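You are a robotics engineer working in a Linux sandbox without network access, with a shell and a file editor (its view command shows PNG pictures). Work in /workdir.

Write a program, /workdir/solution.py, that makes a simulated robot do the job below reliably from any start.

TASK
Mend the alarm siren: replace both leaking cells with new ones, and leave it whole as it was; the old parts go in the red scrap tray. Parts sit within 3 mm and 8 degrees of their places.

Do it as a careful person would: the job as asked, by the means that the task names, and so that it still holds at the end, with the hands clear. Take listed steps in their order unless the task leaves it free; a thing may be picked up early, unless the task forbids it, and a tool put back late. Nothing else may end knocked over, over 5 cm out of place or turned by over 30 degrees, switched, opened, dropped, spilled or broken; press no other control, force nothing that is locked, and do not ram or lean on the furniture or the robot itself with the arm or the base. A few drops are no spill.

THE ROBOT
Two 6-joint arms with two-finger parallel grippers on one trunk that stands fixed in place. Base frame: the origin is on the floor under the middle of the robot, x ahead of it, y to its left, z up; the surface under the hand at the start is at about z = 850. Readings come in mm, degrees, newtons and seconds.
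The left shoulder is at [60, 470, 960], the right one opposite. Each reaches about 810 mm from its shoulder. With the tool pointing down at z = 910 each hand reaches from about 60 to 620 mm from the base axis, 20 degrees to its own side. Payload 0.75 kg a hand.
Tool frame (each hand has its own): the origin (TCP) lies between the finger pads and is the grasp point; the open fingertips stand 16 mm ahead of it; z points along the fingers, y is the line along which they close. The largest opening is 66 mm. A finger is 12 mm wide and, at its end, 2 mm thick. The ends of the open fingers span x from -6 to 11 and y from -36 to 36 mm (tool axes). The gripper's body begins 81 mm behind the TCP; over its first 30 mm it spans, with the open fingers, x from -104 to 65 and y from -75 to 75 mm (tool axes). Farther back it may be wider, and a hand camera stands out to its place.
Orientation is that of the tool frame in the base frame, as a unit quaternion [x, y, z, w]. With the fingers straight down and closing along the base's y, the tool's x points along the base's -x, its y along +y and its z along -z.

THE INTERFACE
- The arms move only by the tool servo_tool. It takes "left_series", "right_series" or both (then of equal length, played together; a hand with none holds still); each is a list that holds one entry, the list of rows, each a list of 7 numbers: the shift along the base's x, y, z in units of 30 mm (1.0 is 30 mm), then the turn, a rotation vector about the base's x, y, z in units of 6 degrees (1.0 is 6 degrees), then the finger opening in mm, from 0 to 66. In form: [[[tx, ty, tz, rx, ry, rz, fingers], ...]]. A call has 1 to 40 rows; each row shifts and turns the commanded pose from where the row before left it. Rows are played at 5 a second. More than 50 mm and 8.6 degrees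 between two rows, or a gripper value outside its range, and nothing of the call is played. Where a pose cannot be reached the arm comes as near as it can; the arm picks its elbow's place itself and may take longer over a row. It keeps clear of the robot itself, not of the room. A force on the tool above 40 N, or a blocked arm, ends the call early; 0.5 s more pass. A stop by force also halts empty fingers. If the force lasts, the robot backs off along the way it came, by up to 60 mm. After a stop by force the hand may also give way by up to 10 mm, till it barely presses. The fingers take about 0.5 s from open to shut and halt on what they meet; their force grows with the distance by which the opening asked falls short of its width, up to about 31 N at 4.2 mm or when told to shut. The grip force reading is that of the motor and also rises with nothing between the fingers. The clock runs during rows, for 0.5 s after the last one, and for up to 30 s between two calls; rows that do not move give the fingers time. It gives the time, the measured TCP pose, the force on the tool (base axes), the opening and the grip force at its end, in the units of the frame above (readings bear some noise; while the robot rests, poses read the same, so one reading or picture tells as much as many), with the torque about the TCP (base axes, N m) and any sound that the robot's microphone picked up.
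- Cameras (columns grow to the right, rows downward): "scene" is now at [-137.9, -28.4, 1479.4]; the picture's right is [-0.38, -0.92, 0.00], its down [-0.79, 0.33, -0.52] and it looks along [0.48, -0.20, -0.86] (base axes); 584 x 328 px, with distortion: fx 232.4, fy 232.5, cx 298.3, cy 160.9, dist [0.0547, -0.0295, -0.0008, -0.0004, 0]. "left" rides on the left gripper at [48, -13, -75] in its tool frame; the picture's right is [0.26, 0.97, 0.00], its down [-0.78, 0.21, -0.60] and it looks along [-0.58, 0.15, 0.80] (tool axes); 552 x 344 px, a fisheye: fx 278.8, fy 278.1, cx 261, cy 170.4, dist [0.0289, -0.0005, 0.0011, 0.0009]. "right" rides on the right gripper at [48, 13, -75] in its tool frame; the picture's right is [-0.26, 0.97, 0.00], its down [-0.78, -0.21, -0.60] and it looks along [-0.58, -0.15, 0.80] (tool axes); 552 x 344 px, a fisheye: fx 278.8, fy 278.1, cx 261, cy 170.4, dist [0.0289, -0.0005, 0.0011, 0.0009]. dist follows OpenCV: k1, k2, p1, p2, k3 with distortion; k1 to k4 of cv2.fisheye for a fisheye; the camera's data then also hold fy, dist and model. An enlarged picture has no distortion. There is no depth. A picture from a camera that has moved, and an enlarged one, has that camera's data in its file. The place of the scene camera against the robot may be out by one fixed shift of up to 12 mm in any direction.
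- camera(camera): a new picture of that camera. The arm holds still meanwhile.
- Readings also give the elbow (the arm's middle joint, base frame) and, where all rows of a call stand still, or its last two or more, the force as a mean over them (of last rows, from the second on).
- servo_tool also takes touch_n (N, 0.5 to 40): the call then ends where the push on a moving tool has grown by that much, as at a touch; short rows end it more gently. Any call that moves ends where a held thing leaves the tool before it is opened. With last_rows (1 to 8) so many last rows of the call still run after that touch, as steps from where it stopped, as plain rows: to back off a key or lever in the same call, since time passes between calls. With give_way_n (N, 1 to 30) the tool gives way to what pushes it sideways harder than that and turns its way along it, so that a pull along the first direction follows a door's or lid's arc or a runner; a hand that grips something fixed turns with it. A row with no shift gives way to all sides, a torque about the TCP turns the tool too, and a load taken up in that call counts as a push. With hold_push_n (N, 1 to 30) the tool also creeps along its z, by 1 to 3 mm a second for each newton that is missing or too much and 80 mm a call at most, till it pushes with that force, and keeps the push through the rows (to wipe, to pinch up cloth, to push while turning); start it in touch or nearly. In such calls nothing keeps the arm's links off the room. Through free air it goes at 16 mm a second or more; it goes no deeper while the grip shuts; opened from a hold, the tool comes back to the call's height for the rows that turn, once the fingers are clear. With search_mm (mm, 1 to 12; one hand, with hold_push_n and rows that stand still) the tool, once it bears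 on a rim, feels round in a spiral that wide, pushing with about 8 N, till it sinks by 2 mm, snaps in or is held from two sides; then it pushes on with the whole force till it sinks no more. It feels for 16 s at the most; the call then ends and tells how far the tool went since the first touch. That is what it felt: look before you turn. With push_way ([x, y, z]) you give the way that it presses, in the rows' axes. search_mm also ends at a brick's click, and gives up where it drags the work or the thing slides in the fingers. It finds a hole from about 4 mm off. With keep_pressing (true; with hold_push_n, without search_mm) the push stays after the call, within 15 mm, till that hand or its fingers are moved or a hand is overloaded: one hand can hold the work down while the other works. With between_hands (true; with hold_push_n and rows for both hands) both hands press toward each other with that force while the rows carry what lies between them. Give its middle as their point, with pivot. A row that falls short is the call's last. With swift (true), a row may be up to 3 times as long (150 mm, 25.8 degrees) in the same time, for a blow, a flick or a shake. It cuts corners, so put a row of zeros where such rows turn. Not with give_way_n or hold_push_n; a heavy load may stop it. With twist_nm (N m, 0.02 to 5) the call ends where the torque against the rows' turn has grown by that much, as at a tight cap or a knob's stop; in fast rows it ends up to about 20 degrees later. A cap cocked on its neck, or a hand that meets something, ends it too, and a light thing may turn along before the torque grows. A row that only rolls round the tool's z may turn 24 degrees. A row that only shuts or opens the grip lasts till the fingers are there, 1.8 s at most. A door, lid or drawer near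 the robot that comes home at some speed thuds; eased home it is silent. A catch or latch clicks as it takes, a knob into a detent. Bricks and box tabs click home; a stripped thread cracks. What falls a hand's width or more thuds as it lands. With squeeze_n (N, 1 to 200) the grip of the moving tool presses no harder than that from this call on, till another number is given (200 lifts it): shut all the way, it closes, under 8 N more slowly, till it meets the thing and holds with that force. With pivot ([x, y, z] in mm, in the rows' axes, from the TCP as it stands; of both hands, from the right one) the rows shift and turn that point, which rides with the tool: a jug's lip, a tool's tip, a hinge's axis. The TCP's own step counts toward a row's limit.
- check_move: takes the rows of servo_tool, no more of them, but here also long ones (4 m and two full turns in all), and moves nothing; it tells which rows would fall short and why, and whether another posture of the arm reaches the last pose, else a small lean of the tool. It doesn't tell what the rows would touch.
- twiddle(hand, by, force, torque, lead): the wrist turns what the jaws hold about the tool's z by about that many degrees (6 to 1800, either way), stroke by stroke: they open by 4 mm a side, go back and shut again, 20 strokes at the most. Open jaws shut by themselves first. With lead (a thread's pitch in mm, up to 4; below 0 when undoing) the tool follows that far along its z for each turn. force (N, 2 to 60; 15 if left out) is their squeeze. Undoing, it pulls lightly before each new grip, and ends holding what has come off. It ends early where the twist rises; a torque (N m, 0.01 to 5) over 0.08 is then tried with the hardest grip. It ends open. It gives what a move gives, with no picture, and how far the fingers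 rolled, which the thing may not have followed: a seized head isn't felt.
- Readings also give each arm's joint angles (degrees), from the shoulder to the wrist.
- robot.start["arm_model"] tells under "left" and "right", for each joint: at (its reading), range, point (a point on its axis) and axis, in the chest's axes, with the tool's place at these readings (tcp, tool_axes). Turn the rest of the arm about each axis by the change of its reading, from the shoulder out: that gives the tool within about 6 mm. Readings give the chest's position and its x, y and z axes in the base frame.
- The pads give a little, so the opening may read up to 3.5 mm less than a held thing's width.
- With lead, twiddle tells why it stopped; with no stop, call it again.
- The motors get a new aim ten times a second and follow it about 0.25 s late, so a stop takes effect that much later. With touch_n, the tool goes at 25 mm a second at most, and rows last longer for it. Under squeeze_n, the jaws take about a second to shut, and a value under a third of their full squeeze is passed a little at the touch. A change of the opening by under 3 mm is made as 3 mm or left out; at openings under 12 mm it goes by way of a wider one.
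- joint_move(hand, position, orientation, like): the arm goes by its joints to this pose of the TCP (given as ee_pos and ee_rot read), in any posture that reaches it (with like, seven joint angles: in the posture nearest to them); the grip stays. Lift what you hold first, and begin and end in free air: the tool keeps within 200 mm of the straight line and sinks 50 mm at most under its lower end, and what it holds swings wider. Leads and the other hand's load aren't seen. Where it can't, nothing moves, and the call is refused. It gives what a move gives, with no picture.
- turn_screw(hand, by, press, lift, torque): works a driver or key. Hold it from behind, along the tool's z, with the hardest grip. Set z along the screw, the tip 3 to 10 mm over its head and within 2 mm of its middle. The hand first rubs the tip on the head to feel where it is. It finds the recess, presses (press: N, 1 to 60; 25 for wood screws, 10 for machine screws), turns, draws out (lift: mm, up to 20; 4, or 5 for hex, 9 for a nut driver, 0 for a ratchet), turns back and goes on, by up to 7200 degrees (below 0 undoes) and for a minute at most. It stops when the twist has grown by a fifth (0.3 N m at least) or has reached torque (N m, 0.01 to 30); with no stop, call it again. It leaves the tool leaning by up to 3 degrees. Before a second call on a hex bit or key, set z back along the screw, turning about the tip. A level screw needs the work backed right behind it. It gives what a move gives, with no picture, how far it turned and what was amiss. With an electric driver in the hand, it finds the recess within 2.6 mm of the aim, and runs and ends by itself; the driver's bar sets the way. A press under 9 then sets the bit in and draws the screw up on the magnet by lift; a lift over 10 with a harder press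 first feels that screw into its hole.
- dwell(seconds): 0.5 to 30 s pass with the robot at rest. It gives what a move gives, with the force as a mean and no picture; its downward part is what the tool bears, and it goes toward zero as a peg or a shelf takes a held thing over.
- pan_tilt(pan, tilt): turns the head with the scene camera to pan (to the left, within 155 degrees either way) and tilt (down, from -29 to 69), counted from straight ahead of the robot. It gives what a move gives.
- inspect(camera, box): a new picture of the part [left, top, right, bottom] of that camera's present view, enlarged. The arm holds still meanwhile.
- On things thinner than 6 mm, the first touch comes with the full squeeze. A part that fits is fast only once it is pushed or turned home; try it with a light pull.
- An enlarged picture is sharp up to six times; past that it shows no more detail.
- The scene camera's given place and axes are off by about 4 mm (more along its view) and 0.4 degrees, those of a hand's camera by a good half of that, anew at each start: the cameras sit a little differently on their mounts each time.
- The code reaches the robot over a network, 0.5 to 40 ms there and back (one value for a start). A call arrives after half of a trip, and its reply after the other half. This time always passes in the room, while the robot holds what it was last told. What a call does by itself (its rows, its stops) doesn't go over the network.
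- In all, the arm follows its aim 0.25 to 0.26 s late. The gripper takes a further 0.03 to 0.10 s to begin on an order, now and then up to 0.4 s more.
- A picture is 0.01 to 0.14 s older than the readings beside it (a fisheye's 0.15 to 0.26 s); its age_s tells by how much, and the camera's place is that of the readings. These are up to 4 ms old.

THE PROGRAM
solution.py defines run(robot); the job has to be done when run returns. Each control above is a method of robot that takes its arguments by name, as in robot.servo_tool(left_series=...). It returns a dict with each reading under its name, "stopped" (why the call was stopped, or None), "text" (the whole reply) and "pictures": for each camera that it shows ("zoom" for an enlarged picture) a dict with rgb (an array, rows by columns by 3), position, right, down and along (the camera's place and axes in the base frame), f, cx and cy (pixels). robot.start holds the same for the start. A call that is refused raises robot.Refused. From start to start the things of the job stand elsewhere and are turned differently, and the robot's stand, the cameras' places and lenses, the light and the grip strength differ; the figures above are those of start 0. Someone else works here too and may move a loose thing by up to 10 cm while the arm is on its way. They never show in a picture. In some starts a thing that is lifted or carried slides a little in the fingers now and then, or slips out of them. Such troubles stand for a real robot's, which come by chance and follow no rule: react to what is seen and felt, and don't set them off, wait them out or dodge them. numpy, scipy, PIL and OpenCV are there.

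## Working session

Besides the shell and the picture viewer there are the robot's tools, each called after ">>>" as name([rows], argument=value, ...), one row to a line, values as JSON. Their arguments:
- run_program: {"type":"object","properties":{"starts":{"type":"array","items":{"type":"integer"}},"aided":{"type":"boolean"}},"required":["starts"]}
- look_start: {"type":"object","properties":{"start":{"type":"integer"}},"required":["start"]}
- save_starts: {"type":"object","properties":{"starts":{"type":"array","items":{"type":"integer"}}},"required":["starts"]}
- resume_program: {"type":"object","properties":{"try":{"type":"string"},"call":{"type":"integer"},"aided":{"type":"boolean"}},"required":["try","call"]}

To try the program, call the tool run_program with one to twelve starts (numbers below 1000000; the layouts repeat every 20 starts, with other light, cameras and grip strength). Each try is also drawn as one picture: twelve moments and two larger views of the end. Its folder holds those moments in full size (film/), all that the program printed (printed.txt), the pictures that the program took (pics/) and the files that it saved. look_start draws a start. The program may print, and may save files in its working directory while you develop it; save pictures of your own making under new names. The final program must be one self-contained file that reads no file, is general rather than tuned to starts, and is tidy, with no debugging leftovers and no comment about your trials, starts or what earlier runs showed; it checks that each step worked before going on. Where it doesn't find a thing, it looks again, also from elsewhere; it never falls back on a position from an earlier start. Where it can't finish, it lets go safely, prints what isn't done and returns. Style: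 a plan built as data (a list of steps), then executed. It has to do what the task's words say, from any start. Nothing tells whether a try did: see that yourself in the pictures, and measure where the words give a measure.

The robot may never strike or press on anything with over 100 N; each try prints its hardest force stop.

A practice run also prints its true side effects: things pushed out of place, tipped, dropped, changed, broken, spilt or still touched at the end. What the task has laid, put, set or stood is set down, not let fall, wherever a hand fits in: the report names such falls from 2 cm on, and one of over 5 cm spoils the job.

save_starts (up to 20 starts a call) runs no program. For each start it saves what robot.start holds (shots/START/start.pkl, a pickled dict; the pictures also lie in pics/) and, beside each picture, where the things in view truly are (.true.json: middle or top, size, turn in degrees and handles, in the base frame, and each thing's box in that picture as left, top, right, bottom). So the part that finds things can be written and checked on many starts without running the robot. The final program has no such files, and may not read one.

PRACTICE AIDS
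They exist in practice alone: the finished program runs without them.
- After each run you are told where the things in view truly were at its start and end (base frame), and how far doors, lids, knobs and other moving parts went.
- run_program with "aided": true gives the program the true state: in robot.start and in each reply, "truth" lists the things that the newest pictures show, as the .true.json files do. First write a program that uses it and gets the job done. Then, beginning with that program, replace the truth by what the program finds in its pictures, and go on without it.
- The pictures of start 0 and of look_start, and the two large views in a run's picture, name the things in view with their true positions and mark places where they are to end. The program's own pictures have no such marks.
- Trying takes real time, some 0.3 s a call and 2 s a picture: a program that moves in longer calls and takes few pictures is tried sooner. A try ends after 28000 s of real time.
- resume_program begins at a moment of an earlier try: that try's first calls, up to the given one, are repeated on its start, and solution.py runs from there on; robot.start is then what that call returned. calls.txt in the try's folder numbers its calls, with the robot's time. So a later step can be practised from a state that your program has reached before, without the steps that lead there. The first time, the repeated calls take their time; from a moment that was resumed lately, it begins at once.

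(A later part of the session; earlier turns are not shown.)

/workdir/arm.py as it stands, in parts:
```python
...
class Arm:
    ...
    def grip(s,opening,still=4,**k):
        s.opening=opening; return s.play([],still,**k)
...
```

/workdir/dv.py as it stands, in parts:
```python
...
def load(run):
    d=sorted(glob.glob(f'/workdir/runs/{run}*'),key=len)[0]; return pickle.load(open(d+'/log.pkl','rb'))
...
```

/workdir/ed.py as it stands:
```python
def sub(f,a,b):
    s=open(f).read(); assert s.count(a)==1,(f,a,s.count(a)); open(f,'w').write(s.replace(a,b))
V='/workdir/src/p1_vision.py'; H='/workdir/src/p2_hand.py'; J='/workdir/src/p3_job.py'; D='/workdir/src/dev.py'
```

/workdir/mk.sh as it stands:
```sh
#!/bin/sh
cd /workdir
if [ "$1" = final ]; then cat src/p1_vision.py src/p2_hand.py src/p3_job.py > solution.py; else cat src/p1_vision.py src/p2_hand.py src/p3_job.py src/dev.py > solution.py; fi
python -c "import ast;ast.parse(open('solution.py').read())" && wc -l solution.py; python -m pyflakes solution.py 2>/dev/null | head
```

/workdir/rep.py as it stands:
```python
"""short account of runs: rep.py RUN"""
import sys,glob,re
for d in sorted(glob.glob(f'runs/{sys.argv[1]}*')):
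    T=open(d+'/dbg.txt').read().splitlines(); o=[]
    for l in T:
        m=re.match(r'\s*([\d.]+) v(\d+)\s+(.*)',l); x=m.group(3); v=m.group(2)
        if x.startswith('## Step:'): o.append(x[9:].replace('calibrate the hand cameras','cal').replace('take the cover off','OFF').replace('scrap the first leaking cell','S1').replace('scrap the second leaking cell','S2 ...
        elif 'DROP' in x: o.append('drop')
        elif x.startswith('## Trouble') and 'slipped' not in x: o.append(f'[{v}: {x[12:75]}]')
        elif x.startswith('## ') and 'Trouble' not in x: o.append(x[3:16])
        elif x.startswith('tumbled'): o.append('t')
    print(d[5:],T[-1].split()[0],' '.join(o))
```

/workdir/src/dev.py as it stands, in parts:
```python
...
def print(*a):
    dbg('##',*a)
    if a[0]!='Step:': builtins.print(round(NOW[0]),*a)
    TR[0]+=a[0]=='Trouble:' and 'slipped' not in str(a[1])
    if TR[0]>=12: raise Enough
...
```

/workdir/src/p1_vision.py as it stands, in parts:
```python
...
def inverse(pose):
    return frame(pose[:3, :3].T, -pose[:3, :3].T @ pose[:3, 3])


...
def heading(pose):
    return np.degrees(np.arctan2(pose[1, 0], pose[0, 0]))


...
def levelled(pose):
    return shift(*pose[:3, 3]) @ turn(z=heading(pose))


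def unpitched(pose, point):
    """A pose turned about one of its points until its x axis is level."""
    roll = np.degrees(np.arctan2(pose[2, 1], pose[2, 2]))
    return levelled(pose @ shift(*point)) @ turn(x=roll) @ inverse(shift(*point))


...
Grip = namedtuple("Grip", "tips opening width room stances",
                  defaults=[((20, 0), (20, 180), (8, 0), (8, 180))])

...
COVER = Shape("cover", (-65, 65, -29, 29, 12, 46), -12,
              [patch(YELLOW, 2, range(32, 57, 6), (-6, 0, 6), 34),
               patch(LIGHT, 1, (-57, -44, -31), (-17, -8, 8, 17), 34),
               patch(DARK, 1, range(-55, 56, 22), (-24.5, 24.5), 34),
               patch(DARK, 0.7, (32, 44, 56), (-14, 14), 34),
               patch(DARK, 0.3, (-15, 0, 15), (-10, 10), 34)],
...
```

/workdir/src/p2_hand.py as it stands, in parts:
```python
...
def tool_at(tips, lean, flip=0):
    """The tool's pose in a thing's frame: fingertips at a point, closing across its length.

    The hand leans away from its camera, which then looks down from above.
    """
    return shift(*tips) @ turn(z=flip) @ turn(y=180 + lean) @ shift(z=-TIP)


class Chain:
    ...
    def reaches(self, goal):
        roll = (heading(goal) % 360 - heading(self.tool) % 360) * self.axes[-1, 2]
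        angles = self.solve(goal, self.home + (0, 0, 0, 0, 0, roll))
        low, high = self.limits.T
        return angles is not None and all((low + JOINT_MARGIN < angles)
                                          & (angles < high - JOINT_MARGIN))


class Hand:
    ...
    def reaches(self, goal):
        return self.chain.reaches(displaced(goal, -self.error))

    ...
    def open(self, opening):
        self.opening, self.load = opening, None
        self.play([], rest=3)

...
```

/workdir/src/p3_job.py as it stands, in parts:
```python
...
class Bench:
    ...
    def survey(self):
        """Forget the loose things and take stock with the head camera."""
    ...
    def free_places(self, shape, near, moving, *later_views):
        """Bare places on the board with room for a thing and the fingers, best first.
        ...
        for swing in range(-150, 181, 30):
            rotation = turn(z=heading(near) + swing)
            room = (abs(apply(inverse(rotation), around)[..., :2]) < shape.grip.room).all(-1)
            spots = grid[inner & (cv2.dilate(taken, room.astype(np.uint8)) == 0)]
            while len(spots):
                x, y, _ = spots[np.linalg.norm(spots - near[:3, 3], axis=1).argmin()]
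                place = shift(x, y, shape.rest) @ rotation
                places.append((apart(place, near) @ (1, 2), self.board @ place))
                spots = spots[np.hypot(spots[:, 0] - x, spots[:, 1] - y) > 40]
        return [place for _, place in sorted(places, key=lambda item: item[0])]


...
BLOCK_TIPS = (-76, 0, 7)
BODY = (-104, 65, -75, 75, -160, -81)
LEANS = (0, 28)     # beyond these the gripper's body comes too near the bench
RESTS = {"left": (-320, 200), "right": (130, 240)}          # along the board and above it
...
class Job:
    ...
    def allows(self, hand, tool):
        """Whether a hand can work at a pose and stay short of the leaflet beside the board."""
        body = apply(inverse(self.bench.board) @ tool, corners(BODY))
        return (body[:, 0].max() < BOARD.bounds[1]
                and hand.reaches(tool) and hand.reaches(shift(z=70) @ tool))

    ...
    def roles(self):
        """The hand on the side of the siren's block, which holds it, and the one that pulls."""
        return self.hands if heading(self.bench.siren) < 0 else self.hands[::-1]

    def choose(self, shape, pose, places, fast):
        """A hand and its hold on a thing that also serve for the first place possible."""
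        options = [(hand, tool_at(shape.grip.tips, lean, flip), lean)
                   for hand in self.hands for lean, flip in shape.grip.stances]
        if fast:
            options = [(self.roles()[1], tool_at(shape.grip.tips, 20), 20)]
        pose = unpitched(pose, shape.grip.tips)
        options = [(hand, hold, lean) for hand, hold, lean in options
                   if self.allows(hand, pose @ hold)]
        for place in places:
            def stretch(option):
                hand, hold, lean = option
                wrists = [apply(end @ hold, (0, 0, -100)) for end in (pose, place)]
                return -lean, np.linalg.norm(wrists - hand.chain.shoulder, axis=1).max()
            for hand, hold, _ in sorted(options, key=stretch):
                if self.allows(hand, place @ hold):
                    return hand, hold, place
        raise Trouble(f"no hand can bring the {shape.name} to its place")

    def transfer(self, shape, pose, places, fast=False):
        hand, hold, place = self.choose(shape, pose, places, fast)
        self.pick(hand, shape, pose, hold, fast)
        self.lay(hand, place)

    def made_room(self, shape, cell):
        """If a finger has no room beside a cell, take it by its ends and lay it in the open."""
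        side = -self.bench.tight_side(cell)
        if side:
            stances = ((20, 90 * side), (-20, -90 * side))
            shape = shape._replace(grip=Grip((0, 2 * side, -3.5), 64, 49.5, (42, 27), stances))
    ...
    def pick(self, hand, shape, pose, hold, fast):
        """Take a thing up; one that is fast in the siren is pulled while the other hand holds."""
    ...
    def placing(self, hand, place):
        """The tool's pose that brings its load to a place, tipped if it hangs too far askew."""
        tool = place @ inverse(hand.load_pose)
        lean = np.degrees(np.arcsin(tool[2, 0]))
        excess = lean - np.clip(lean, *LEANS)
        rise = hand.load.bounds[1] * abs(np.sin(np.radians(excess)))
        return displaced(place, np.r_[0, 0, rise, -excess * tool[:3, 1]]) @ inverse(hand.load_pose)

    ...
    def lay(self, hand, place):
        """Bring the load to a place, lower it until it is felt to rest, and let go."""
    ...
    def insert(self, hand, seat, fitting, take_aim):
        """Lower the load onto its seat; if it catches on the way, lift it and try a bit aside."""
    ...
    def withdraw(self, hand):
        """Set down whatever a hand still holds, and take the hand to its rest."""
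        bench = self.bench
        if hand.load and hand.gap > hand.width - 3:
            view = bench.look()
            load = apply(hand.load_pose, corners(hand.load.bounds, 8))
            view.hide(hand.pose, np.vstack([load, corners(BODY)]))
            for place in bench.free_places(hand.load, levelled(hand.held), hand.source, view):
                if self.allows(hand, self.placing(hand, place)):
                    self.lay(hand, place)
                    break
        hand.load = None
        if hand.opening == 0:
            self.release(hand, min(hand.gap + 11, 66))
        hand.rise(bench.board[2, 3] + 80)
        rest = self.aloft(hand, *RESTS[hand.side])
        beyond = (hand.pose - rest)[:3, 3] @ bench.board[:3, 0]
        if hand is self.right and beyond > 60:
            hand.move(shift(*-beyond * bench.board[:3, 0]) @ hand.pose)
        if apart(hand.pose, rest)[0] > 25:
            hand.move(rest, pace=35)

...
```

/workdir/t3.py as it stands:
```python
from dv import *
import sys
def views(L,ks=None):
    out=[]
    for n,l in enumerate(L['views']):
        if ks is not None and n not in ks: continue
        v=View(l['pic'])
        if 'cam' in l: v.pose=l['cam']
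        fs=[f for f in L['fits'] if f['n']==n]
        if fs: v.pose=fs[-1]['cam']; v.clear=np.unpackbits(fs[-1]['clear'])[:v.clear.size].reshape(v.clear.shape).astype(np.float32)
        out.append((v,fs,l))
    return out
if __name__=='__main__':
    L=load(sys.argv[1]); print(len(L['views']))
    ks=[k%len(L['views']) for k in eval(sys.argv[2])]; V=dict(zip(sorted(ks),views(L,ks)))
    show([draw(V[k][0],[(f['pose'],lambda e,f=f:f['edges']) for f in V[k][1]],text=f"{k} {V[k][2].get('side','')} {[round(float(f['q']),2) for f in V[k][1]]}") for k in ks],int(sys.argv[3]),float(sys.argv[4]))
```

```bash
cd /workdir && python - <<'EOF'
import sys; sys.path.insert(0,'/workdir')
from ed import *
sub(J,"spots = spots[np.hypot(spots[:, 0] - x, spots[:, 1] - y) > 40]","spots = spots[np.hypot(spots[:, 0] - x, spots[:, 1] - y) > 15]")
EOF
cat > w11.py <<'EOF'
import pickle,glob,sys,time
src=''.join(open(f'/workdir/src/{n}.py').read() for n in ('p1_vision','p2_hand','p3_job')); exec(src)
np.set_printoptions(precision=0,suppress=True)
for run in sys.argv[1:]:
    L=pickle.load(open(glob.glob(f'runs/{run}')[0]+'/log.pkl','rb'))
    k=[i for i,l in enumerate(L['views']) if i>1 and 'side' not in l][0]
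    class R:
        start=pickle.load(open(sorted(glob.glob('shots/*/start.pkl'))[0],'rb'))
        def inspect(s,**a): return {'pictures':{'zoom':L['views'][k]['pic']}}
    j=Job(R()); b=j.bench; b.board=[f for f in L['fits'] if f['n']==k][0]['pose']; b.survey(); b.siren=b.cover.copy()
    t0=time.time(); P=b.free_places(COVER,b.siren,b.cover); print(run,b.board[:3,3],len(P),round(time.time()-t0,2))
    o=[]
    for ex,ey in ((0,0),(15,0),(-15,0),(-15,-15),(-15,15),(15,15),(15,-15),(-25,0),(-25,-20)):
        for h in j.hands: h.error=np.array([ex,ey,0,0,0,0.])
        t0=time.time()
        try:
            hand,hold,p=j.choose(COVER,b.cover,P,True); q=inverse(b.board)@p
            o.append(f"{ex},{ey}:{q[:2,3]}/{round(heading(q))}"+('' if j.left.reaches(b.siren@tool_at(BLOCK_TIPS,30,180)) else ' NOHOLD'))
        except Trouble as t: o.append(f"{ex},{ey}:NONE(pick {j.allows(j.right,b.cover@tool_at(COVER.grip.tips,20))})")
    print('   ',' '.join(o),round(time.time()-t0,2))
EOF
python w11.py 020_start221 017_start21 015_start1 020_start29 017_start9 019_start229 016_start17 019_start214 017_start33 016_start4 019_start218 020_start224 016_start8 019_start205 016_start0 020_start219
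```

```text
020_start221 [389.  12. 862.] 76 0.04
    0,0:[18. 70.]/0 15,0:[ 2. 70.]/0 -15,0:[194.  70.]/150 -15,-15:NONE(pick True) -15,15:[18. 70.]/0 15,15:[-14.  68.]/0 15,-15:[18. 70.]/0 -25,0:NONE(pick True) -25,-20:NONE(pick True) 0.04
017_start21 [376.   3. 859.] 70 0.04
    0,0:[-10.  70.]/0 15,0:[-10.  70.]/0 -15,0:[ 6. 70.]/0 -15,-15:[22. 74.]/0 -15,15:[-10.  70.]/0 15,15:[-10.  70.]/0 15,-15:[-10.  70.]/0 -25,0:[22. 74.]/0 -25,-20:NONE(pick True) 0.04
015_start1 [385.   9. 864.] 72 0.04
    0,0:[ 6. 70.]/0 15,0:[-10.  70.]/0 -15,0:[22. 72.]/0 -15,-15:NONE(pick True) -15,15:[ 6. 70.]/0 15,15:[-10.  70.]/0 15,-15:[ 6. 70.]/0 -25,0:NONE(pick True) -25,-20:NONE(pick True) 0.05
020_start29 [ 434. -144.  859.] 72 0.04
    0,0:[-10.  70.]/0 15,0:[-10.  70.]/0 -15,0:[-10.  70.]/0 -15,-15:[-10.  70.]/0 -15,15:[-10.  70.]/0 15,15:[-10.  70.]/0 15,-15:[-10.  70.]/0 -25,0:[-10.  70.]/0 -25,-20:[-10.  70.]/0 0.0
017_start9 [ 434. -135.  866.] 70 0.04
    0,0:[-10.  70.]/0 15,0:[-10.  70.]/0 -15,0:[-10.  70.]/0 -15,-15:[-10.  70.]/0 -15,15:[-10.  70.]/0 15,15:[-10.  70.]/0 15,-15:[-10.  70.]/0 -25,0:[-10.  70.]/0 -25,-20:[-10.  70.]/0 0.0
019_start229 [ 430. -137.  853.] 72 0.04
    0,0:[-10.  68.]/0 15,0:[-10.  68.]/0 -15,0:[-10.  68.]/0 -15,-15:[-10.  68.]/0 -15,15:[-10.  68.]/0 15,15:[-10.  68.]/0 15,-15:[-10.  68.]/0 -25,0:[-10.  68.]/0 -25,-20:[-10.  68.]/0 0.0
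016_start17 [333.  51. 852.] 76 0.04
    0,0:[ 6. 70.]/0 15,0:[-10.  70.]/0 -15,0:[20. 76.]/0 -15,-15:[192.  70.]/150 -15,15:[ 6. 70.]/0 15,15:[-10.  70.]/0 15,-15:[ 6. 70.]/0 -25,0:[192.  70.]/150 -25,-20:NONE(pick True) 0.05
019_start214 [332.  56. 857.] 70 0.04
    0,0:[ 6. 70.]/0 15,0:[-10.  70.]/0 -15,0:[22. 70.]/0 -15,-15:[192.  70.]/150 -15,15:[ 6. 70.]/0 15,15:[-10.  70.]/0 15,-15:[ 6. 70.]/0 -25,0:[22. 70.]/0 -25,-20:NONE(pick False) 0.0
017_start33 [325.  45. 860.] 34 0.03
    0,0:[-10.  70.]/0 15,0:[-10.  70.]/0 -15,0:[ 6. 70.]/0 -15,-15:NONE(pick True) -15,15:[-10.  70.]/0 15,15:[-26.  70.]/0 15,-15:[-10.  70.]/0 -25,0:[ 6. 70.]/0 -25,-20:NONE(pick False) 0.0
016_start4 [382. -81. 855.] 72 0.03
    0,0:[-10.  70.]/0 15,0:[-10.  70.]/0 -15,0:[-10.  70.]/0 -15,-15:[-10.  70.]/0 -15,15:[-10.  70.]/0 15,15:[-10.  70.]/0 15,-15:[-10.  70.]/0 -25,0:[-10.  70.]/0 -25,-20:[-10.  70.]/0 0.0
019_start218 [385. -80. 852.] 72 0.03
    0,0:[-10.  70.]/0 15,0:[-10.  70.]/0 -15,0:[-10.  70.]/0 -15,-15:[-10.  70.]/0 -15,15:[-10.  70.]/0 15,15:[-10.  70.]/0 15,-15:[-10.  70.]/0 -25,0:[-10.  70.]/0 -25,-20:[-10.  70.]/0 0.0
020_start224 [387. -96. 857.] 72 0.03
    0,0:[-10.  70.]/0 15,0:[-10.  70.]/0 -15,0:[-10.  70.]/0 -15,-15:[-10.  70.]/0 -15,15:[-10.  70.]/0 15,15:[-10.  70.]/0 15,-15:[-10.  70.]/0 -25,0:[-10.  70.]/0 -25,-20:[-10.  70.]/0 0.0
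016_start8 [328. -96. 855.] 72 0.04
    0,0:[-10.  70.]/0 15,0:[-10.  70.]/0 -15,0:[-10.  70.]/0 -15,-15:[-10.  70.]/0 -15,15:[-10.  70.]/0 15,15:[-10.  70.]/0 15,-15:[-10.  70.]/0 -25,0:[-10.  70.]/0 -25,-20:[-10.  70.]/0 0.0
019_start205 [334. -90. 866.] 72 0.04
    0,0:[-10.  70.]/0 15,0:[-10.  70.]/0 -15,0:[-10.  70.]/0 -15,-15:[-10.  70.]/0 -15,15:[-10.  70.]/0 15,15:[-10.  70.]/0 15,-15:[-10.  70.]/0 -25,0:[-10.  70.]/0 -25,-20:[-10.  70.]/0 0.0
016_start0 [332. -34. 853.] 88 0.04
    0,0:[-10.  68.]/0 15,0:[-10.  68.]/0 -15,0:[-10.  68.]/0 -15,-15:[-10.  68.]/0 -15,15:[-10.  68.]/0 15,15:[-10.  68.]/0 15,-15:[-10.  68.]/0 -25,0:[-10.  68.]/0 -25,-20:[-10.  68.]/0 0.0
020_start219 [315. -37. 860.] 86 0.04
    0,0:[-10.  68.]/0 15,0:[-10.  68.]/0 -15,0:[-10.  68.]/0 -15,-15:[-10.  68.]/0 -15,15:[-10.  68.]/0 15,15:[-10.  68.]/0 15,-15:[-10.  68.]/0 -25,0:[-10.  68.]/0 -25,-20:[-10.  68.]/0 0.0
```

```bash
cd /workdir && cat > /tmp/e1.py <<'EOF'
import sys; sys.path.insert(0,'/workdir')
from ed import *
sub(V,'''defaults=[((20, 0), (20, 180), (8, 0), (8, 180))])''','''defaults=[list(itertools.product((20, 26, 8), (0, 180)))])''')
sub(J,'''        options = [(hand, tool_at(shape.grip.tips, lean, flip), lean)
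                   for hand in self.hands for lean, flip in shape.grip.stances]
        if fast:
            options = [(self.roles()[1], tool_at(shape.grip.tips, 20), 20)]
        pose = unpitched(pose, shape.grip.tips)
''','''        hands, stances = self.hands, shape.grip.stances
        if fast:
            hands, stances = self.roles()[1:], PULL_STANCES
        options = [(hand, tool_at(shape.grip.tips, lean, flip), lean)
                   for hand in hands for lean, flip in stances]
        pose = unpitched(pose, shape.grip.tips)
''')
sub(J,"return -lean, np.linalg.norm(wrists","return abs(lean - 20), np.linalg.norm(wrists")
sub(J,'''        self.pick(hand, shape, pose, hold, fast)
        self.lay(hand, place)

    def made_room''','''        self.pick(hand, shape, pose, hold, fast)
        self.lay(hand, self.first_allowed(hand, places, place))

    def first_allowed(self, hand, places, otherwise):
        """The first place to which a hand can bring its load, the way it holds it now."""
        return next((p for p in places if self.allows(hand, self.placing(hand, p))), otherwise)

    def made_room''')
sub(J,'''            for place in bench.free_places(hand.load, levelled(hand.held), hand.source, view):
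                if self.allows(hand, self.placing(hand, place)):
                    self.lay(hand, place)
                    break
''','''            places = bench.free_places(hand.load, levelled(hand.held), hand.source, view)
            self.lay(hand, self.first_allowed(hand, places, hand.source))
''')
sub(J,'''LEANS = (0, 28)     # beyond''','''PULL_STANCES = ((20, 0), (26, 0))               # leaning away from the hand that holds the siren
LEANS = (0, 28)     # beyond''')
EOF
python /tmp/e1.py && awk 'length>100{print FILENAME": "FNR}' src/p*.py
sed -i "s/o.append(f\"{ex},{ey}:{q\[:2,3\]}\/{round(heading(q))}\"/o.append(f\"{ex},{ey}:{q[:2,3]}\/{round(heading(q))}L{round(np.degrees(np.arcsin(hold[2,0])))}\"/" w11.py
python w11.py 020_start221 017_start21 015_start1 016_start17 019_start214 017_start33
```

```text
020_start221 [389.  12. 862.] 76 0.04
    0,0:[-14.  68.]/0L26 15,0:[-14.  68.]/0L26 -15,0:[ 2. 70.]/0L26 -15,-15:[18. 70.]/0L26 -15,15:[-14.  68.]/0L26 15,15:[-14.  68.]/0L20 15,-15:[-14.  68.]/0L26 -25,0:[18. 70.]/0L26 -25,-20:NONE(pick True) 0.11
017_start21 [376.   3. 859.] 70 0.04
    0,0:[-10.  70.]/0L20 15,0:[-10.  70.]/0L20 -15,0:[-10.  70.]/0L26 -15,-15:[ 6. 70.]/0L26 -15,15:[-10.  70.]/0L20 15,15:[-10.  70.]/0L20 15,-15:[-10.  70.]/0L20 -25,0:[-10.  70.]/0L26 -25,-20:[ 6. 70.]/0L26 0.02
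015_start1 [385.   9. 864.] 72 0.04
    0,0:[-10.  70.]/0L26 15,0:[-10.  70.]/0L20 -15,0:[ 6. 70.]/0L26 -15,-15:[22. 72.]/0L26 -15,15:[-10.  70.]/0L26 15,15:[-10.  70.]/0L20 15,-15:[-10.  70.]/0L26 -25,0:[ 6. 70.]/0L26 -25,-20:NONE(pick True) 0.11
016_start17 [333.  51. 852.] 76 0.04
    0,0:[-10.  70.]/0L26 15,0:[-10.  70.]/0L20 -15,0:[-10.  70.]/0L26 -15,-15:[ 6. 70.]/0L26 -15,15:[-10.  70.]/0L26 15,15:[-10.  70.]/0L20 15,-15:[-10.  70.]/0L26 -25,0:[ 6. 70.]/0L26 -25,-20:[20. 76.]/0L26 0.03
019_start214 [332.  56. 857.] 70 0.04
    0,0:[-10.  70.]/0L26 15,0:[-10.  70.]/0L20 -15,0:[-10.  70.]/0L26 -15,-15:[ 6. 70.]/0L26 -15,15:[-10.  70.]/0L26 15,15:[-10.  70.]/0L20 15,-15:[-10.  70.]/0L26 -25,0:[ 6. 70.]/0L26 -25,-20:[22. 70.]/0L26 0.02
017_start33 [325.  45. 860.] 34 0.04
    0,0:[-26.  70.]/0L26 15,0:[-26.  70.]/0L26 -15,0:[-26.  70.]/0L26 -15,-15:[-10.  70.]/0L26 -15,15:[-26.  70.]/0L26 15,15:[-26.  70.]/0L20 15,-15:[-26.  70.]/0L26 -25,0:[-10.  70.]/0L26 -25,-20:[ 6. 70.]/0L26 0.02
```

```bash
cd /workdir && ./mk.sh && rm -rf src_v4 && cp -r src src_v4
```

```text
1359 solution.py
```

>>> run_program(starts=[221,233,241,237,234,261])

```text
start 221: the program ran to its end; ended at 398 s after 324 calls; force stops 0; side effects: none; picture: runs/021_start221/film.png
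truly, at the start (base frame, mm): new green cell middle [342.0, -115.0, 870.0], turned -90.0 degrees; new green cell middle [398.0, -115.0, 870.0], turned -90.0 degrees; siren cover middle [367.0, 20.0, 887.0], turned -90.0 degrees; red scrap tray top [387.0, 205.0, 862.0], turned -90.0 degrees; red scrap tray middle [387.0, 205.0, 869.0], turned -90.0 degrees; alarm siren base middle [367.0, 23.0, 870.0], turned -90.0 degrees; narrow blue kit board middle [375.0, 10.0, 858.0], turned -90.0 degrees; preheater dial middle [561.0, 94.0, 874.0], turned to 0.0 degrees (shut 0.0, open 240.0); preheater power key middle [570.0, 50.0, 876.0], slid to -0.0 (shut 0.0, open 2.0); pliers middle [563.0, -59.0, 858.0], turned -70.0 degrees; board preheater middle [650.0, 140.0, 875.0], turned -90.0 degrees
truly, at the end (base frame, mm): new green cell middle [358.0, 3.0, 875.0], turned -92.0 degrees; new green cell middle [386.0, 2.0, 875.0], turned -92.0 degrees; siren cover middle [373.0, 20.0, 887.0], turned -91.0 degrees; leaking cell middle [364.0, 203.0, 869.0], turned -90.0 degrees; leaking cell middle [414.0, 204.0, 869.0], turned -89.0 degrees; red scrap tray top [387.0, 205.0, 862.0], turned -90.0 degrees; red scrap tray middle [387.0, 205.0, 869.0], turned -90.0 degrees; narrow blue kit board middle [375.0, 10.0, 858.0], turned -90.0 degrees; alarm siren base middle [373.0, 23.0, 870.0], turned -92.0 degrees; pliers middle [563.0, -59.0, 858.0], turned -70.0 degrees; preheater power key middle [570.0, 50.0, 876.0], slid to -0.0 (shut 0.0, open 2.0); preheater dial middle [561.0, 94.0, 874.0], turned to 0.0 degrees (shut 0.0, open 240.0); iron cord middle [626.0, -254.0, 856.0]; board preheater middle [650.0, 140.0, 875.0], turned -90.0 degrees; preheater plug middle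 [740.0, 347.0, 901.0], turned -90.0 degrees; preheater cord middle [717.0, 281.0, 872.0]
truly, parts that move: preheater dial turns from 0 (shut) to 240 (open) degrees: 0 at the start, 0 to 0 on the way, 0 at the end; preheater power key slides from 0 (shut) to 2 (open) mm: -0 at the start, -0 to -0 on the way, -0 at the end
398 The siren is mended and the leaking cells are in the tray.

start 233: the program ran to its end; ended at 432 s after 341 calls; force stops 0; side effects: none; picture: runs/021_start233/film.png
truly, at the start (base frame, mm): new green cell middle [292.0, -65.0, 870.0], turned -90.0 degrees; new green cell middle [348.0, -65.0, 870.0], turned -90.0 degrees; siren cover middle [317.0, 70.0, 887.0], turned -90.0 degrees; red scrap tray top [337.0, 255.0, 862.0], turned -90.0 degrees; red scrap tray middle [337.0, 255.0, 869.0], turned -90.0 degrees; preheater dial middle [511.0, 144.0, 874.0], turned to 0.0 degrees (shut 0.0, open 240.0); narrow blue kit board middle [325.0, 60.0, 858.0], turned -90.0 degrees; alarm siren base middle [317.0, 73.0, 870.0], turned -90.0 degrees; board preheater middle [600.0, 190.0, 875.0], turned -90.0 degrees; pliers middle [513.0, -8.0, 858.0], turned -70.0 degrees; preheater cord middle [667.0, 331.0, 872.0]; preheater plug middle [690.0, 397.0, 901.0], turned -90.0 degrees; iron cord middle [576.0, -204.0, 856.0]; siren leaflet middle [340.0, -475.0, 983.0], turned -92.0 degrees; flux brush middle [598.0, -302.0, 854.0], turned 2.0 degrees; soldering iron middle [701.0, -115.0, 891.0], turned -90.0 degrees
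truly, at the end (base frame, mm): new green cell middle [306.0, 51.0, 875.0], turned -85.0 degrees; new green cell middle [334.0, 53.0, 876.0], turned -85.0 degrees; siren cover middle [318.0, 70.0, 887.0], turned -85.0 degrees; leaking cell middle [365.0, 256.0, 869.0], turned -89.0 degrees; leaking cell middle [314.0, 254.0, 869.0], turned -89.0 degrees; red scrap tray top [338.0, 255.0, 862.0], turned -90.0 degrees; red scrap tray middle [338.0, 255.0, 869.0], turned -90.0 degrees; narrow blue kit board middle [325.0, 60.0, 858.0], turned -90.0 degrees; alarm siren base middle [318.0, 73.0, 870.0], turned -85.0 degrees; pliers middle [513.0, -8.0, 858.0], turned -70.0 degrees; preheater power key middle [520.0, 100.0, 876.0], slid to -0.0 (shut 0.0, open 2.0); preheater dial middle [511.0, 144.0, 874.0], turned to 0.0 degrees (shut 0.0, open 240.0); iron cord middle [576.0, -204.0, 856.0]; board preheater middle [600.0, 190.0, 875.0], turned -90.0 degrees; preheater plug middle [690.0, 397.0, 901.0], turned -90.0 degrees; preheater cord middle [667.0, 331.0, 872.0]
truly, parts that move: preheater dial turns from 0 (shut) to 240 (open) degrees: 0 at the start, 0 to 0 on the way, 0 at the end; preheater power key slides from 0 (shut) to 2 (open) mm: -0 at the start, -0 to -0 on the way, -0 at the end
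336 Trouble: the new cell is not where it was
432 The siren is mended and the leaking cells are in the tray.

start 241: the program ran to its end; ended at 423 s after 335 calls; force stops 0; side effects: none; picture: runs/021_start241/film.png
truly, at the start (base frame, mm): new green cell middle [342.0, -115.0, 870.0], turned -90.0 degrees; new green cell middle [398.0, -115.0, 870.0], turned -90.0 degrees; siren cover middle [367.0, 20.0, 887.0], turned -90.0 degrees; red scrap tray top [387.0, 205.0, 862.0], turned -90.0 degrees; alarm siren base middle [367.0, 23.0, 870.0], turned -90.0 degrees; red scrap tray middle [387.0, 205.0, 869.0], turned -90.0 degrees; narrow blue kit board middle [375.0, 10.0, 858.0], turned -90.0 degrees; preheater dial middle [561.0, 94.0, 874.0], turned to 0.0 degrees (shut 0.0, open 240.0); preheater power key middle [570.0, 50.0, 876.0], slid to -0.0 (shut 0.0, open 2.0); pliers middle [563.0, -58.0, 858.0], turned -70.0 degrees; board preheater middle [650.0, 140.0, 875.0], turned -90.0 degrees; iron cord middle [626.0, -254.0, 856.0]
truly, at the end (base frame, mm): new green cell middle [358.0, 1.0, 876.0], turned -90.0 degrees; siren cover middle [372.0, 19.0, 887.0], turned -90.0 degrees; leaking cell middle [364.0, 205.0, 869.0], turned -89.0 degrees; leaking cell middle [414.0, 206.0, 869.0], turned -89.0 degrees; red scrap tray top [388.0, 205.0, 862.0], turned -90.0 degrees; red scrap tray middle [388.0, 205.0, 869.0], turned -90.0 degrees; narrow blue kit board middle [375.0, 10.0, 858.0], turned -90.0 degrees; alarm siren base middle [372.0, 22.0, 870.0], turned -90.0 degrees; pliers middle [563.0, -58.0, 858.0], turned -70.0 degrees; preheater power key middle [570.0, 50.0, 876.0], slid to -0.0 (shut 0.0, open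 2.0); preheater dial middle [561.0, 94.0, 874.0], turned to 0.0 degrees (shut 0.0, open 240.0); iron cord middle [626.0, -254.0, 856.0]; board preheater middle [650.0, 140.0, 875.0], turned -90.0 degrees; preheater plug middle [740.0, 347.0, 901.0], turned -90.0 degrees; preheater cord middle [717.0, 281.0, 872.0]; soldering iron middle [751.0, -165.0, 891.0], turned -90.0 degrees
truly, parts that move: preheater dial turns from 0 (shut) to 240 (open) degrees: 0 at the start, 0 to 0 on the way, 0 at the end; preheater power key slides from 0 (shut) to 2 (open) mm: -0 at the start, -0 to -0 on the way, -0 at the end
423 The siren is mended and the leaking cells are in the tray.

start 237: the program ran to its end; ended at 472 s after 380 calls; force stops 0; side effects: none; picture: runs/021_start237/film.png
truly, at the start (base frame, mm): new green cell middle [292.0, -65.0, 870.0], turned -90.0 degrees; new green cell middle [348.0, -65.0, 870.0], turned -90.0 degrees; siren cover middle [317.0, 70.0, 887.0], turned -90.0 degrees; red scrap tray top [337.0, 255.0, 862.0], turned -90.0 degrees; red scrap tray middle [337.0, 255.0, 869.0], turned -90.0 degrees; alarm siren base middle [317.0, 73.0, 870.0], turned -90.0 degrees; preheater dial middle [511.0, 144.0, 874.0], turned to 0.0 degrees (shut 0.0, open 240.0); narrow blue kit board middle [325.0, 60.0, 858.0], turned -90.0 degrees; board preheater middle [600.0, 190.0, 875.0], turned -90.0 degrees; pliers middle [513.0, -8.0, 858.0], turned -70.0 degrees; preheater cord middle [667.0, 331.0, 872.0]; preheater plug middle [690.0, 397.0, 901.0], turned -90.0 degrees; iron cord middle [576.0, -204.0, 856.0]; glass dish middle [670.0, -5.0, 857.0], turned -90.0 degrees
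truly, at the end (base frame, mm): new green cell middle [298.0, 51.0, 876.0], turned -91.0 degrees; new green cell middle [326.0, 50.0, 875.0], turned -91.0 degrees; siren cover middle [313.0, 69.0, 887.0], turned -91.0 degrees; leaking cell middle [363.0, 254.0, 869.0], turned -89.0 degrees; leaking cell middle [312.0, 253.0, 869.0], turned -91.0 degrees; red scrap tray top [337.0, 255.0, 862.0], turned -90.0 degrees; red scrap tray middle [337.0, 255.0, 869.0], turned -90.0 degrees; narrow blue kit board middle [325.0, 60.0, 858.0], turned -90.0 degrees; alarm siren base middle [313.0, 72.0, 870.0], turned -91.0 degrees; pliers middle [513.0, -8.0, 858.0], turned -70.0 degrees; preheater power key middle [520.0, 100.0, 876.0], slid to -0.0 (shut 0.0, open 2.0); preheater dial middle [511.0, 144.0, 874.0], turned to 0.0 degrees (shut 0.0, open 240.0); iron cord middle [576.0, -204.0, 856.0]; board preheater middle [600.0, 190.0, 875.0], turned -90.0 degrees; preheater plug middle [690.0, 397.0, 901.0], turned -90.0 degrees; preheater cord middle [667.0, 331.0, 872.0]
truly, parts that move: preheater dial turns from 0 (shut) to 240 (open) degrees: 0 at the start, 0 to 0 on the way, 0 at the end; preheater power key slides from 0 (shut) to 2 (open) mm: -0 at the start, -0 to -0 on the way, -0 at the end
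384 Trouble: the left arm was stopped: stopped in row 5 (left hand): the held thing left the tool; the commanded pose is now the measured one
472 The siren is mended and the leaking cells are in the tray.

start 234: the program ran to its end; ended at 411 s after 333 calls; force stops 0; side effects: none; picture: runs/021_start234/film.png
truly, at the start (base frame, mm): new green cell middle [292.0, -65.0, 870.0], turned -90.0 degrees; new green cell middle [348.0, -65.0, 870.0], turned -90.0 degrees; siren cover middle [317.0, 70.0, 887.0], turned -90.0 degrees; red scrap tray top [337.0, 255.0, 862.0], turned -90.0 degrees; red scrap tray middle [337.0, 255.0, 869.0], turned -90.0 degrees; narrow blue kit board middle [325.0, 60.0, 858.0], turned -90.0 degrees; alarm siren base middle [317.0, 73.0, 870.0], turned -90.0 degrees; preheater dial middle [511.0, 144.0, 874.0], turned to 0.0 degrees (shut 0.0, open 240.0); pliers middle [513.0, -9.0, 858.0], turned -70.0 degrees; board preheater middle [600.0, 190.0, 875.0], turned -90.0 degrees; preheater cord middle [667.0, 331.0, 872.0]; iron cord middle [576.0, -204.0, 856.0]; preheater plug middle [690.0, 397.0, 901.0], turned -90.0 degrees; soldering iron middle [701.0, -115.0, 891.0], turned -90.0 degrees; glass dish middle [670.0, -5.0, 857.0], turned -90.0 degrees
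truly, at the end (base frame, mm): new green cell middle [302.0, 53.0, 875.0], turned -90.0 degrees; new green cell middle [330.0, 52.0, 875.0], turned -90.0 degrees; siren cover middle [315.0, 70.0, 887.0], turned -90.0 degrees; leaking cell middle [364.0, 254.0, 869.0], turned -90.0 degrees; leaking cell middle [313.0, 252.0, 869.0], turned -90.0 degrees; red scrap tray top [337.0, 255.0, 862.0], turned -90.0 degrees; red scrap tray middle [337.0, 255.0, 869.0], turned -90.0 degrees; narrow blue kit board middle [325.0, 60.0, 858.0], turned -90.0 degrees; alarm siren base middle [315.0, 73.0, 870.0], turned -90.0 degrees; pliers middle [513.0, -9.0, 858.0], turned -70.0 degrees; preheater power key middle [520.0, 100.0, 876.0], slid to -0.0 (shut 0.0, open 2.0); preheater dial middle [511.0, 144.0, 874.0], turned to 0.0 degrees (shut 0.0, open 240.0); iron cord middle [576.0, -204.0, 856.0]; board preheater middle [600.0, 190.0, 875.0], turned -90.0 degrees; preheater plug middle [690.0, 397.0, 901.0], turned -90.0 degrees; preheater cord middle [667.0, 331.0, 872.0]
truly, parts that move: preheater dial turns from 0 (shut) to 240 (open) degrees: 0 at the start, 0 to 0 on the way, 0 at the end; preheater power key slides from 0 (shut) to 2 (open) mm: -0 at the start, -0 to -0 on the way, -0 at the end
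411 The siren is mended and the leaking cells are in the tray.

start 261: the program ran to its end; ended at 410 s after 325 calls; force stops 0; side effects: none; picture: runs/021_start261/film.png
truly, at the start (base frame, mm): new green cell middle [342.0, -115.0, 870.0], turned -90.0 degrees; new green cell middle [398.0, -115.0, 870.0], turned -90.0 degrees; siren cover middle [367.0, 20.0, 887.0], turned -90.0 degrees; red scrap tray top [387.0, 205.0, 862.0], turned -90.0 degrees; red scrap tray middle [387.0, 205.0, 869.0], turned -90.0 degrees; alarm siren base middle [367.0, 23.0, 870.0], turned -90.0 degrees; narrow blue kit board middle [375.0, 10.0, 858.0], turned -90.0 degrees; preheater dial middle [561.0, 94.0, 874.0], turned to 0.0 degrees (shut 0.0, open 240.0); pliers middle [563.0, -58.0, 858.0], turned -70.0 degrees; preheater power key middle [570.0, 50.0, 876.0], slid to -0.0 (shut 0.0, open 2.0); iron cord middle [626.0, -254.0, 856.0]; board preheater middle [650.0, 140.0, 875.0], turned -90.0 degrees; siren leaflet middle [401.0, -562.0, 983.0], turned -85.0 degrees; flux brush middle [648.0, -352.0, 854.0], turned 2.0 degrees; lacquer brush middle [648.0, -372.0, 854.0], turned 2.0 degrees
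truly, at the end (base frame, mm): new green cell middle [358.0, 2.0, 875.0], turned -91.0 degrees; new green cell middle [386.0, 2.0, 875.0], turned -91.0 degrees; siren cover middle [373.0, 20.0, 887.0], turned -91.0 degrees; leaking cell middle [364.0, 205.0, 869.0], turned -89.0 degrees; leaking cell middle [415.0, 204.0, 869.0], turned -89.0 degrees; red scrap tray top [387.0, 205.0, 862.0], turned -90.0 degrees; red scrap tray middle [387.0, 205.0, 869.0], turned -90.0 degrees; narrow blue kit board middle [375.0, 10.0, 858.0], turned -90.0 degrees; alarm siren base middle [373.0, 23.0, 870.0], turned -91.0 degrees; pliers middle [563.0, -58.0, 858.0], turned -70.0 degrees; preheater power key middle [570.0, 50.0, 876.0], slid to -0.0 (shut 0.0, open 2.0); preheater dial middle [561.0, 94.0, 874.0], turned to 0.0 degrees (shut 0.0, open 240.0); iron cord middle [626.0, -254.0, 856.0]; board preheater middle [650.0, 140.0, 875.0], turned -90.0 degrees; preheater plug middle [740.0, 347.0, 901.0], turned -90.0 degrees; preheater cord middle [717.0, 281.0, 872.0]
truly, parts that move: preheater dial turns from 0 (shut) to 240 (open) degrees: 0 at the start, 0 to 0 on the way, 0 at the end; preheater power key slides from 0 (shut) to 2 (open) mm: -0 at the start, -0 to -0 on the way, -0 at the end
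410 The siren is mended and the leaking cells are in the tray.
```

```bash
cd /workdir && python rep.py 021; grep "bench\|heard" runs/021_start241/dbg.txt | tail -8 | cut -c1-220; echo; grep -n -B14 -A22 "Trouble" runs/021_start233/dbg.txt | cut -c1-200
```

```text
021_start221 397.5 cal@1 OFF@6 S1@12 S1@18 S2@23 S2@29 F1@34 F2@40 ON@46 The siren is 
021_start233 431.8 cal@1 OFF@6 S1@12 S1@18 S2@23 S2@29 F1@34 F2@40 [42: the new cell is not where it was] F2@43 ON@49 The siren is 
021_start234 411.3 cal@1 OFF@7 S1@13 S1@19 S2@24 S2@30 F1@35 F2@41 ON@47 The siren is 
021_start237 471.8 cal@1 OFF@6 S1@12 S1@18 S2@23 S2@29 F1@34 F2@40 ON@46 [51: the left arm was stopped: stopped in row 5 (left hand): the hel] t OFF@53 ON@57 The siren is 
021_start241 423.2 cal@1 OFF@6 S1@12 S1@18 S2@23 S2@29 F1@34 F2@40 ON@46 The siren is 
021_start261 410.4 cal@1 OFF@6 S1@12 S1@18 S2@23 S2@29 F1@34 F2@40 ON@46 The siren is 
 237.5 v29   bench [386.3, 16.0, 851.9] open True siren [-10, -4, -1] cover [-11, 71, 0] tray [-195, 11, 0] old [[-196, 38, 5], [15, -71, -1]] new [[126, 24, -3], [126, -32, -2]]
 279.8 v34   bench [386.4, 16.0, 851.9] open True siren [-10, -4, -1] cover [-11, 71, 0] tray [-195, 11, 180] old [[-196, 38, 5], [-194, -12, 5]] new [[126, 24, -2], [126, -32, -2]]
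 314.3 v39     ! heard: snap
 321.2 v40   bench [386.5, 16.0, 852.0] open True siren [-9, -2, 0] cover [-11, 71, 0] tray [-195, 11, 0] old [[-196, 38, 5], [-194, -12, 5]] new [[9, 11, 0], [126, -32, -2]]
 363.4 v45     ! heard: snap
 371.0 v46   bench [386.5, 16.0, 852.0] open True siren [-9, -3, 0] cover [-11, 71, 0] tray [-195, 11, 180] old [[-196, 38, 5], [-194, -12, 5]] new [[9, 11, 0], [9, -17, 0]]
 416.0 v53     ! heard: snap
 423.2 v54   bench [386.5, 16.0, 851.8] open False siren [-9, -3, 0] cover [-9, -2, 0] tray [-195, 11, 180] old [[-206, -12, -175], [-196, 38, 5]] new []

249- 317.8 v39      mv l tips [ 9.3  8.7 22. ] miss [ 0.1 -0.1  0.6  0.3  0.1  0.1] push None F [ 0.5 -0.6  1.6] gap 13.0
250- 319.3 v39      mv l tips [ 9.3  8.7 14. ] miss [ 0.3 -0.2  4.1  0.4 -0.5  0.2] push 0 F [ 0.4 -0.9  6.5] gap 13.0
251- 320.4 v39     ! heard: snap
252- 320.4 v39      mv l tips [ 9.3  8.7 14. ] miss [ 0.6  0.   1.2  0.2 -0.3  0.2] push -3 F [-2.2  2.7  5.2] gap 13.0
253- 324.8 v39      mv l tips [10.5  9.4 64.9] miss [-0.1 -0.5  0.3 -0.3 -0.1  0.2] push None F [-0.  -0.2 -3. ] gap 20.0
254- 327.9 v39      mv l tips [-320.    0.  200.] miss [ 4.3 -0.3  4.9  2.4 -0.8 -0.2] push None F [ 0.4 -0.1 -1.8] gap 20.0
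255- 327.9 v40   bench [319.8, 57.1, 857.3] open True siren [-9, -6, 4] cover [-20, 69, 0] tray [-196, 11, -2] old [[-206, 38, -175], [-194, -12, 5]] new [[8, 9, 4], [126, -32, -2]]
256- 327.9 v40  ## Step: fit the front new cell
257- 333.0 v40     ! left hand out of reach, approached as far as the arm can: row 19 (row 19: the arm would meet the other arm; short by 7.0 mm and 0.0 degrees)
258- 333.0 v40      mv l tips [136.9 -32.4  91.1] miss [ -8.5   4.2 -14.9  -0.6   2.6  -0.6] push None F [-4.1  6.9 -1.8] gap 24.0
259- 333.0 v41   sight new cell (30,) 0.95 [7.1, 1.3, -1.2, 0.0, -0.2, 2.0]
260- 334.4 v41      mv l tips [132.8 -31.   30.3] miss [-0.7 -0.7 -3.6 -0.3  0.   0.6] push None F [ 1.1 -1.6  1.1] gap 24.0
261- 335.5 v41      mv l tips [132.8 -31.   30.3] miss [-0.9 -0.6 -1.7 -0.3  0.2  0.3] push None F [-2.2  4.8 -1.1] gap 24.0
262- 335.5 v42   sight FAILED new cell (0,) 0.44
263: 335.5 v42  ## Trouble: the new cell is not where it was
264- 337.3 v42      mv l tips [131.9 -31.6  64.9] miss [-1.2 -0.5  2.   0.4  0.2 -0.2] push None F [ 0.2  0.  -2.5] gap 24.0
265- 341.0 v42      mv l tips [-320.   -0.  200.] miss [-5.   6.5 11.6  2.7 -0.5  0.3] push None F [ 0.2 -0.5 -2.4] gap 24.0
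266- 341.0 v43   bench [319.8, 57.1, 857.3] open True siren [-9, -6, 4] cover [-20, 69, 0] tray [-196, 11, -2] old [[-206, 38, -175], [-206, -12, -180]] new [[8, 9, 4], [126, -32, -2]]
267- 341.0 v43  ## Step: fit the front new cell
268- 346.7 v43      mv l tips [136.9 -32.3  91.1] miss [ -0.2 -14.8 -10.6  -0.6   2.2  -0.5] push None F [-2.9  6.6 -1.3] gap 24.0
269- 346.7 v44   sight new cell (30,) 0.82 [-6.4, 4.5, 3.0, 0.0, -0.6, 2.0]
270- 348.4 v44      mv l tips [119.4 -27.3  34.5] miss [-1.   0.9  0.7 -0.2 -0.1  0.4] push None F [ 3.6 -7.1 -0.6] gap 24.0
271- 348.4 v45   sight new cell (0,) 0.96 [1.5, -2.0, -2.7, 0.0, -0.3, -0.4]
272- 349.6 v45      mv l tips [120.9 -29.3  31.8] miss [ 0.6 -1.8  2.1 -0.1 -0.1  0.2] push None F [-2.1  4.8 -0. ] gap 24.0
273- 350.8 v45      mv l tips [120.9 -29.3  31.8] miss [ 0.4  1.4  0.6  0.1 -0.2  0.1] push None F [-2.6  4.3  0.1] gap 24.0
274- 351.9 v45      mv l tips [120.9 -29.3  31.8] miss [-1.   0.1 -1.8 -0.2  0.3  0.1] push None F [-1.5  1.9  0.8] gap 24.0
275- 353.0 v45      mv l tips [120.9 -29.3  21.8] miss [ 0.7  0.2  0.5 -0.  -0.3 -0.2] push None F [ 0.4 -0.8  2. ] gap 24.0
276- 354.1 v45      mv l tips [120.9 -29.3  16.8] miss [-0.2  0.7 -0.1  0.1 -0.1  0. ] push None F [ 0.7 -0.7  1.6] gap 24.0
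277- 355.2 v45      mv l tips [120.9 -29.3  11.8] miss [-0.3  0.8 -0.4  0.2 -0.1  0.1] push None F [ 0.2 -0.3  1.5] gap 24.0
278- 356.4 v45      mv l tips [120.9 -29.3   7.8] miss [-0.5  0.7  0.   0.1  0.2  0.1] push None F [-0.2  0.6  1.5] gap 24.0
279- 357.7 v45    shut left 12.9 33.2
280- 359.4 v45      mv l tips [122.1 -31.2  43.1] miss [-0.1 -0.3 -1.3 -0.1 -0.  -0.1] push None F [ 0.8 -1.7 -2.4] gap 12.9
281- 359.4 v46   sight new cell () 1.0 [2.3, -2.1, 0.0, -0.0, 0.3, -0.3]
282- 361.2 v46      mv l tips [ 74.4 -24.5  42.3] miss [-0.3  1.8  1.6 -0.  -0.1  0. ] push None F [ 3.2 -6.1 -0.7] gap 12.9
283- 363.0 v46      mv l tips [ 26.8 -17.5  42.7] miss [ 0.7 -0.1  1.8  0.2 -0.2  0.1] push None F [ 2.8 -5.4 -0.9] gap 12.9
284- 363.0 v47   sight new cell () 0.96 [0.1, -0.0, -0.3, -0.0, -0.7, 0.2]
285- 363.0 v47   sight open siren (30,) 0.94 [-4.0, 3.7, 0.3, 0.8, 0.3, -0.1]
```

```bash
cd /workdir && grep -n -B8 -A14 "Trouble" runs/021_start237/dbg.txt | cut -c1-200; cat t9.py
```

```text
306- 376.4 v50      mv l tips [-13.7  69.8  15.5] miss [-0.6  0.9  0.   0.2 -0.   0.1] push None F [ 0.1 -0.6  1.3] gap 66.0
307- 377.5 v50      mv l tips [-13.7  69.8  10.5] miss [-1.   0.8  0.5  0.3 -0.   0.3] push None F [0.  0.1 1.6] gap 66.0
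308- 378.6 v50      mv l tips [-13.7  69.8   6.5] miss [-0.2  0.5  1.9  0.1 -0.   0.2] push None F [-0.   0.7  2. ] gap 66.0
309- 379.9 v50    shut left 57.2 33.3
310- 381.7 v50      mv l tips [-13.6  69.6  47.7] miss [ 0.5  0.1 -3.1 -0.4  0.3 -0.3] push None F [ 1.2 -0.  -3.7] gap 57.2
311- 381.7 v51   sight cover () 1.0 [0.7, -0.2, -0.3, 0.3, -0.1, -0.1]
312- 382.8 v51      mv l tips [-13.2  69.6  48.3] miss [ 0.3 -0.7 -1.8 -0.1  0.1 -0. ] push None F [ 0.9 -0.  -4.2] gap 57.2
313- 384.3 v51      mv l tips [-13.9  28.9  46.8] miss [ 2.  -2.3  7.5  0.3 -0.4 -0.3] push None F [ 3.7 -3.6 -0.4] gap 0.0
314: 384.3 v51  ## Trouble: the left arm was stopped: stopped in row 5 (left hand): the held thing left the tool; the commanded pose is now the measured one
315- 387.9 v51      mv l tips [-6.  27.3 65.2] miss [ 3.8 -1.1  3.7  0.1 -1.8 -0.1] push None F [ 0.7 -0.8 -2.3] gap 11.0
316- 390.8 v51      mv l tips [-320.   -0.  200.] miss [ 4.1  2.4  8.4  1.3 -2.5 -0.8] push None F [ 0.2 -0.4 -2. ] gap 11.0
317- 390.8 v52   bench [324.2, 50.6, 860.8] open False siren [-9, -11, -1] cover None tray [-195, 11, 0] old [[-206, 36, -175], [-194, -14, 5]] new [[10, 8, -3]]
318- 393.8 v52      mv r tips [  0.  30. 120.] miss [ 3.6 -0.  -1.6 -0.6 -0.1  0.2] push None F [-4.8 -8.  -2.2] gap 66.0
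319- 393.8 v53   tumbled cover [-6.6, 29.4, -0.2, -24.2, -0.5, 3.0]
320- 393.8 v53   bench [324.2, 50.6, 860.8] open False siren [-9, -11, -1] cover [-7, 29, 3] tray [-195, 11, 0] old [[-206, 36, -175], [-194, -14, 5]] new [[10, 8, -3]]
321- 396.4 v53      mv r tips [130.   0. 240.] miss [-6.4 -1.2  5.   0.1  0.4 -0.2] push None F [3.8 5.3 3.2] gap 66.0
322- 396.4 v53  ## Step: take the cover off
323- 400.4 v53      mv l tips [ 4.6 30.  79.9] miss [ 1.6 -3.4 -5.  -0.3  0.1 -0.2] push None F [-3.  4. -1.] gap 66.0
324- 400.4 v54   sight cover (30,) 1.0 [-5.7, -3.7, 1.2, -0.4, -0.6, 0.5]
325- 402.2 v54      mv l tips [-18.6  43.   39.5] miss [-1.8  1.5  1.1  0.2  0.1  0.9] push None F [-4.6  3.3 -0.2] gap 66.0
326- 403.3 v54      mv l tips [-18.6  43.   39.5] miss [ 1.5 -2.  -0.6 -0.3  0.2 -0.2] push None F [-4.4  3.7  0.1] gap 66.0
327- 404.4 v54      mv l tips [-18.6  43.   39.5] miss [ 0.3 -1.2 -1.4 -0.2  0.3 -0. ] push None F [ 4.2 -3.6 -0.4] gap 66.0
328- 404.4 v55   sight cover (0,) 1.0 [1.2, 0.3, 3.1, -0.4, -0.3, 0.0]
"""t9.py cols scale RUN:k,k ..."""
from dv import *
import t3,sys
ims=[]
for a in sys.argv[3:]:
    r,ks=a.split(':'); L=load(r)
    for k in eval('['+ks+']'):
        (v,fs,l),=t3.views(L,[k]); fs=[f for f in fs if f['q']>.35]
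        im=draw(v,[(f['pose'],lambda e,f=f:f['edges']) for f in fs],text=f"{r[-8:]} {k} {l.get('side','')} {[round(float(f['q']),2) for f in fs]}")
        ims.append(cv2.resize(im,(552,552*im.shape[0]//im.shape[1])))
show(ims,int(sys.argv[1]),float(sys.argv[2]))
```

```bash
cd /workdir && grep -c "meet the other" runs/0{16,17,18,19,20,21}*/dbg.txt | grep -v ":0"; grep -h "short" runs/0{16,17,19,20,21}*/dbg.txt | cut -c14-200 | sort | uniq -c | sort -rn | head -20; for d in runs/0{16,17,19,20,21}*; do n=$(grep -c "mv l tips \[1[0-9][0-9]" $d/dbg.txt); [ $n -gt 0 ] && echo $d $n; done; python t9.py 2 1 021_start233:41,42,44,45
```

```text
runs/019_start214/dbg.txt:1
runs/021_start233/dbg.txt:1
runs/021_start234/dbg.txt:1
      2   ! left hand out of reach, approached as far as the arm can: row 19 (row 19: the arm would meet the other arm; short by 6.0 mm and 0.0 degrees)
      1   ! left hand out of reach, approached as far as the arm can: row 19 (row 19: the arm would meet the other arm; short by 7.0 mm and 0.0 degrees)
runs/019_start214 25
runs/021_start233 27
runs/021_start234 24
runs/021_start237 22
runs/021_start241 16
runs/021_start261 13
```

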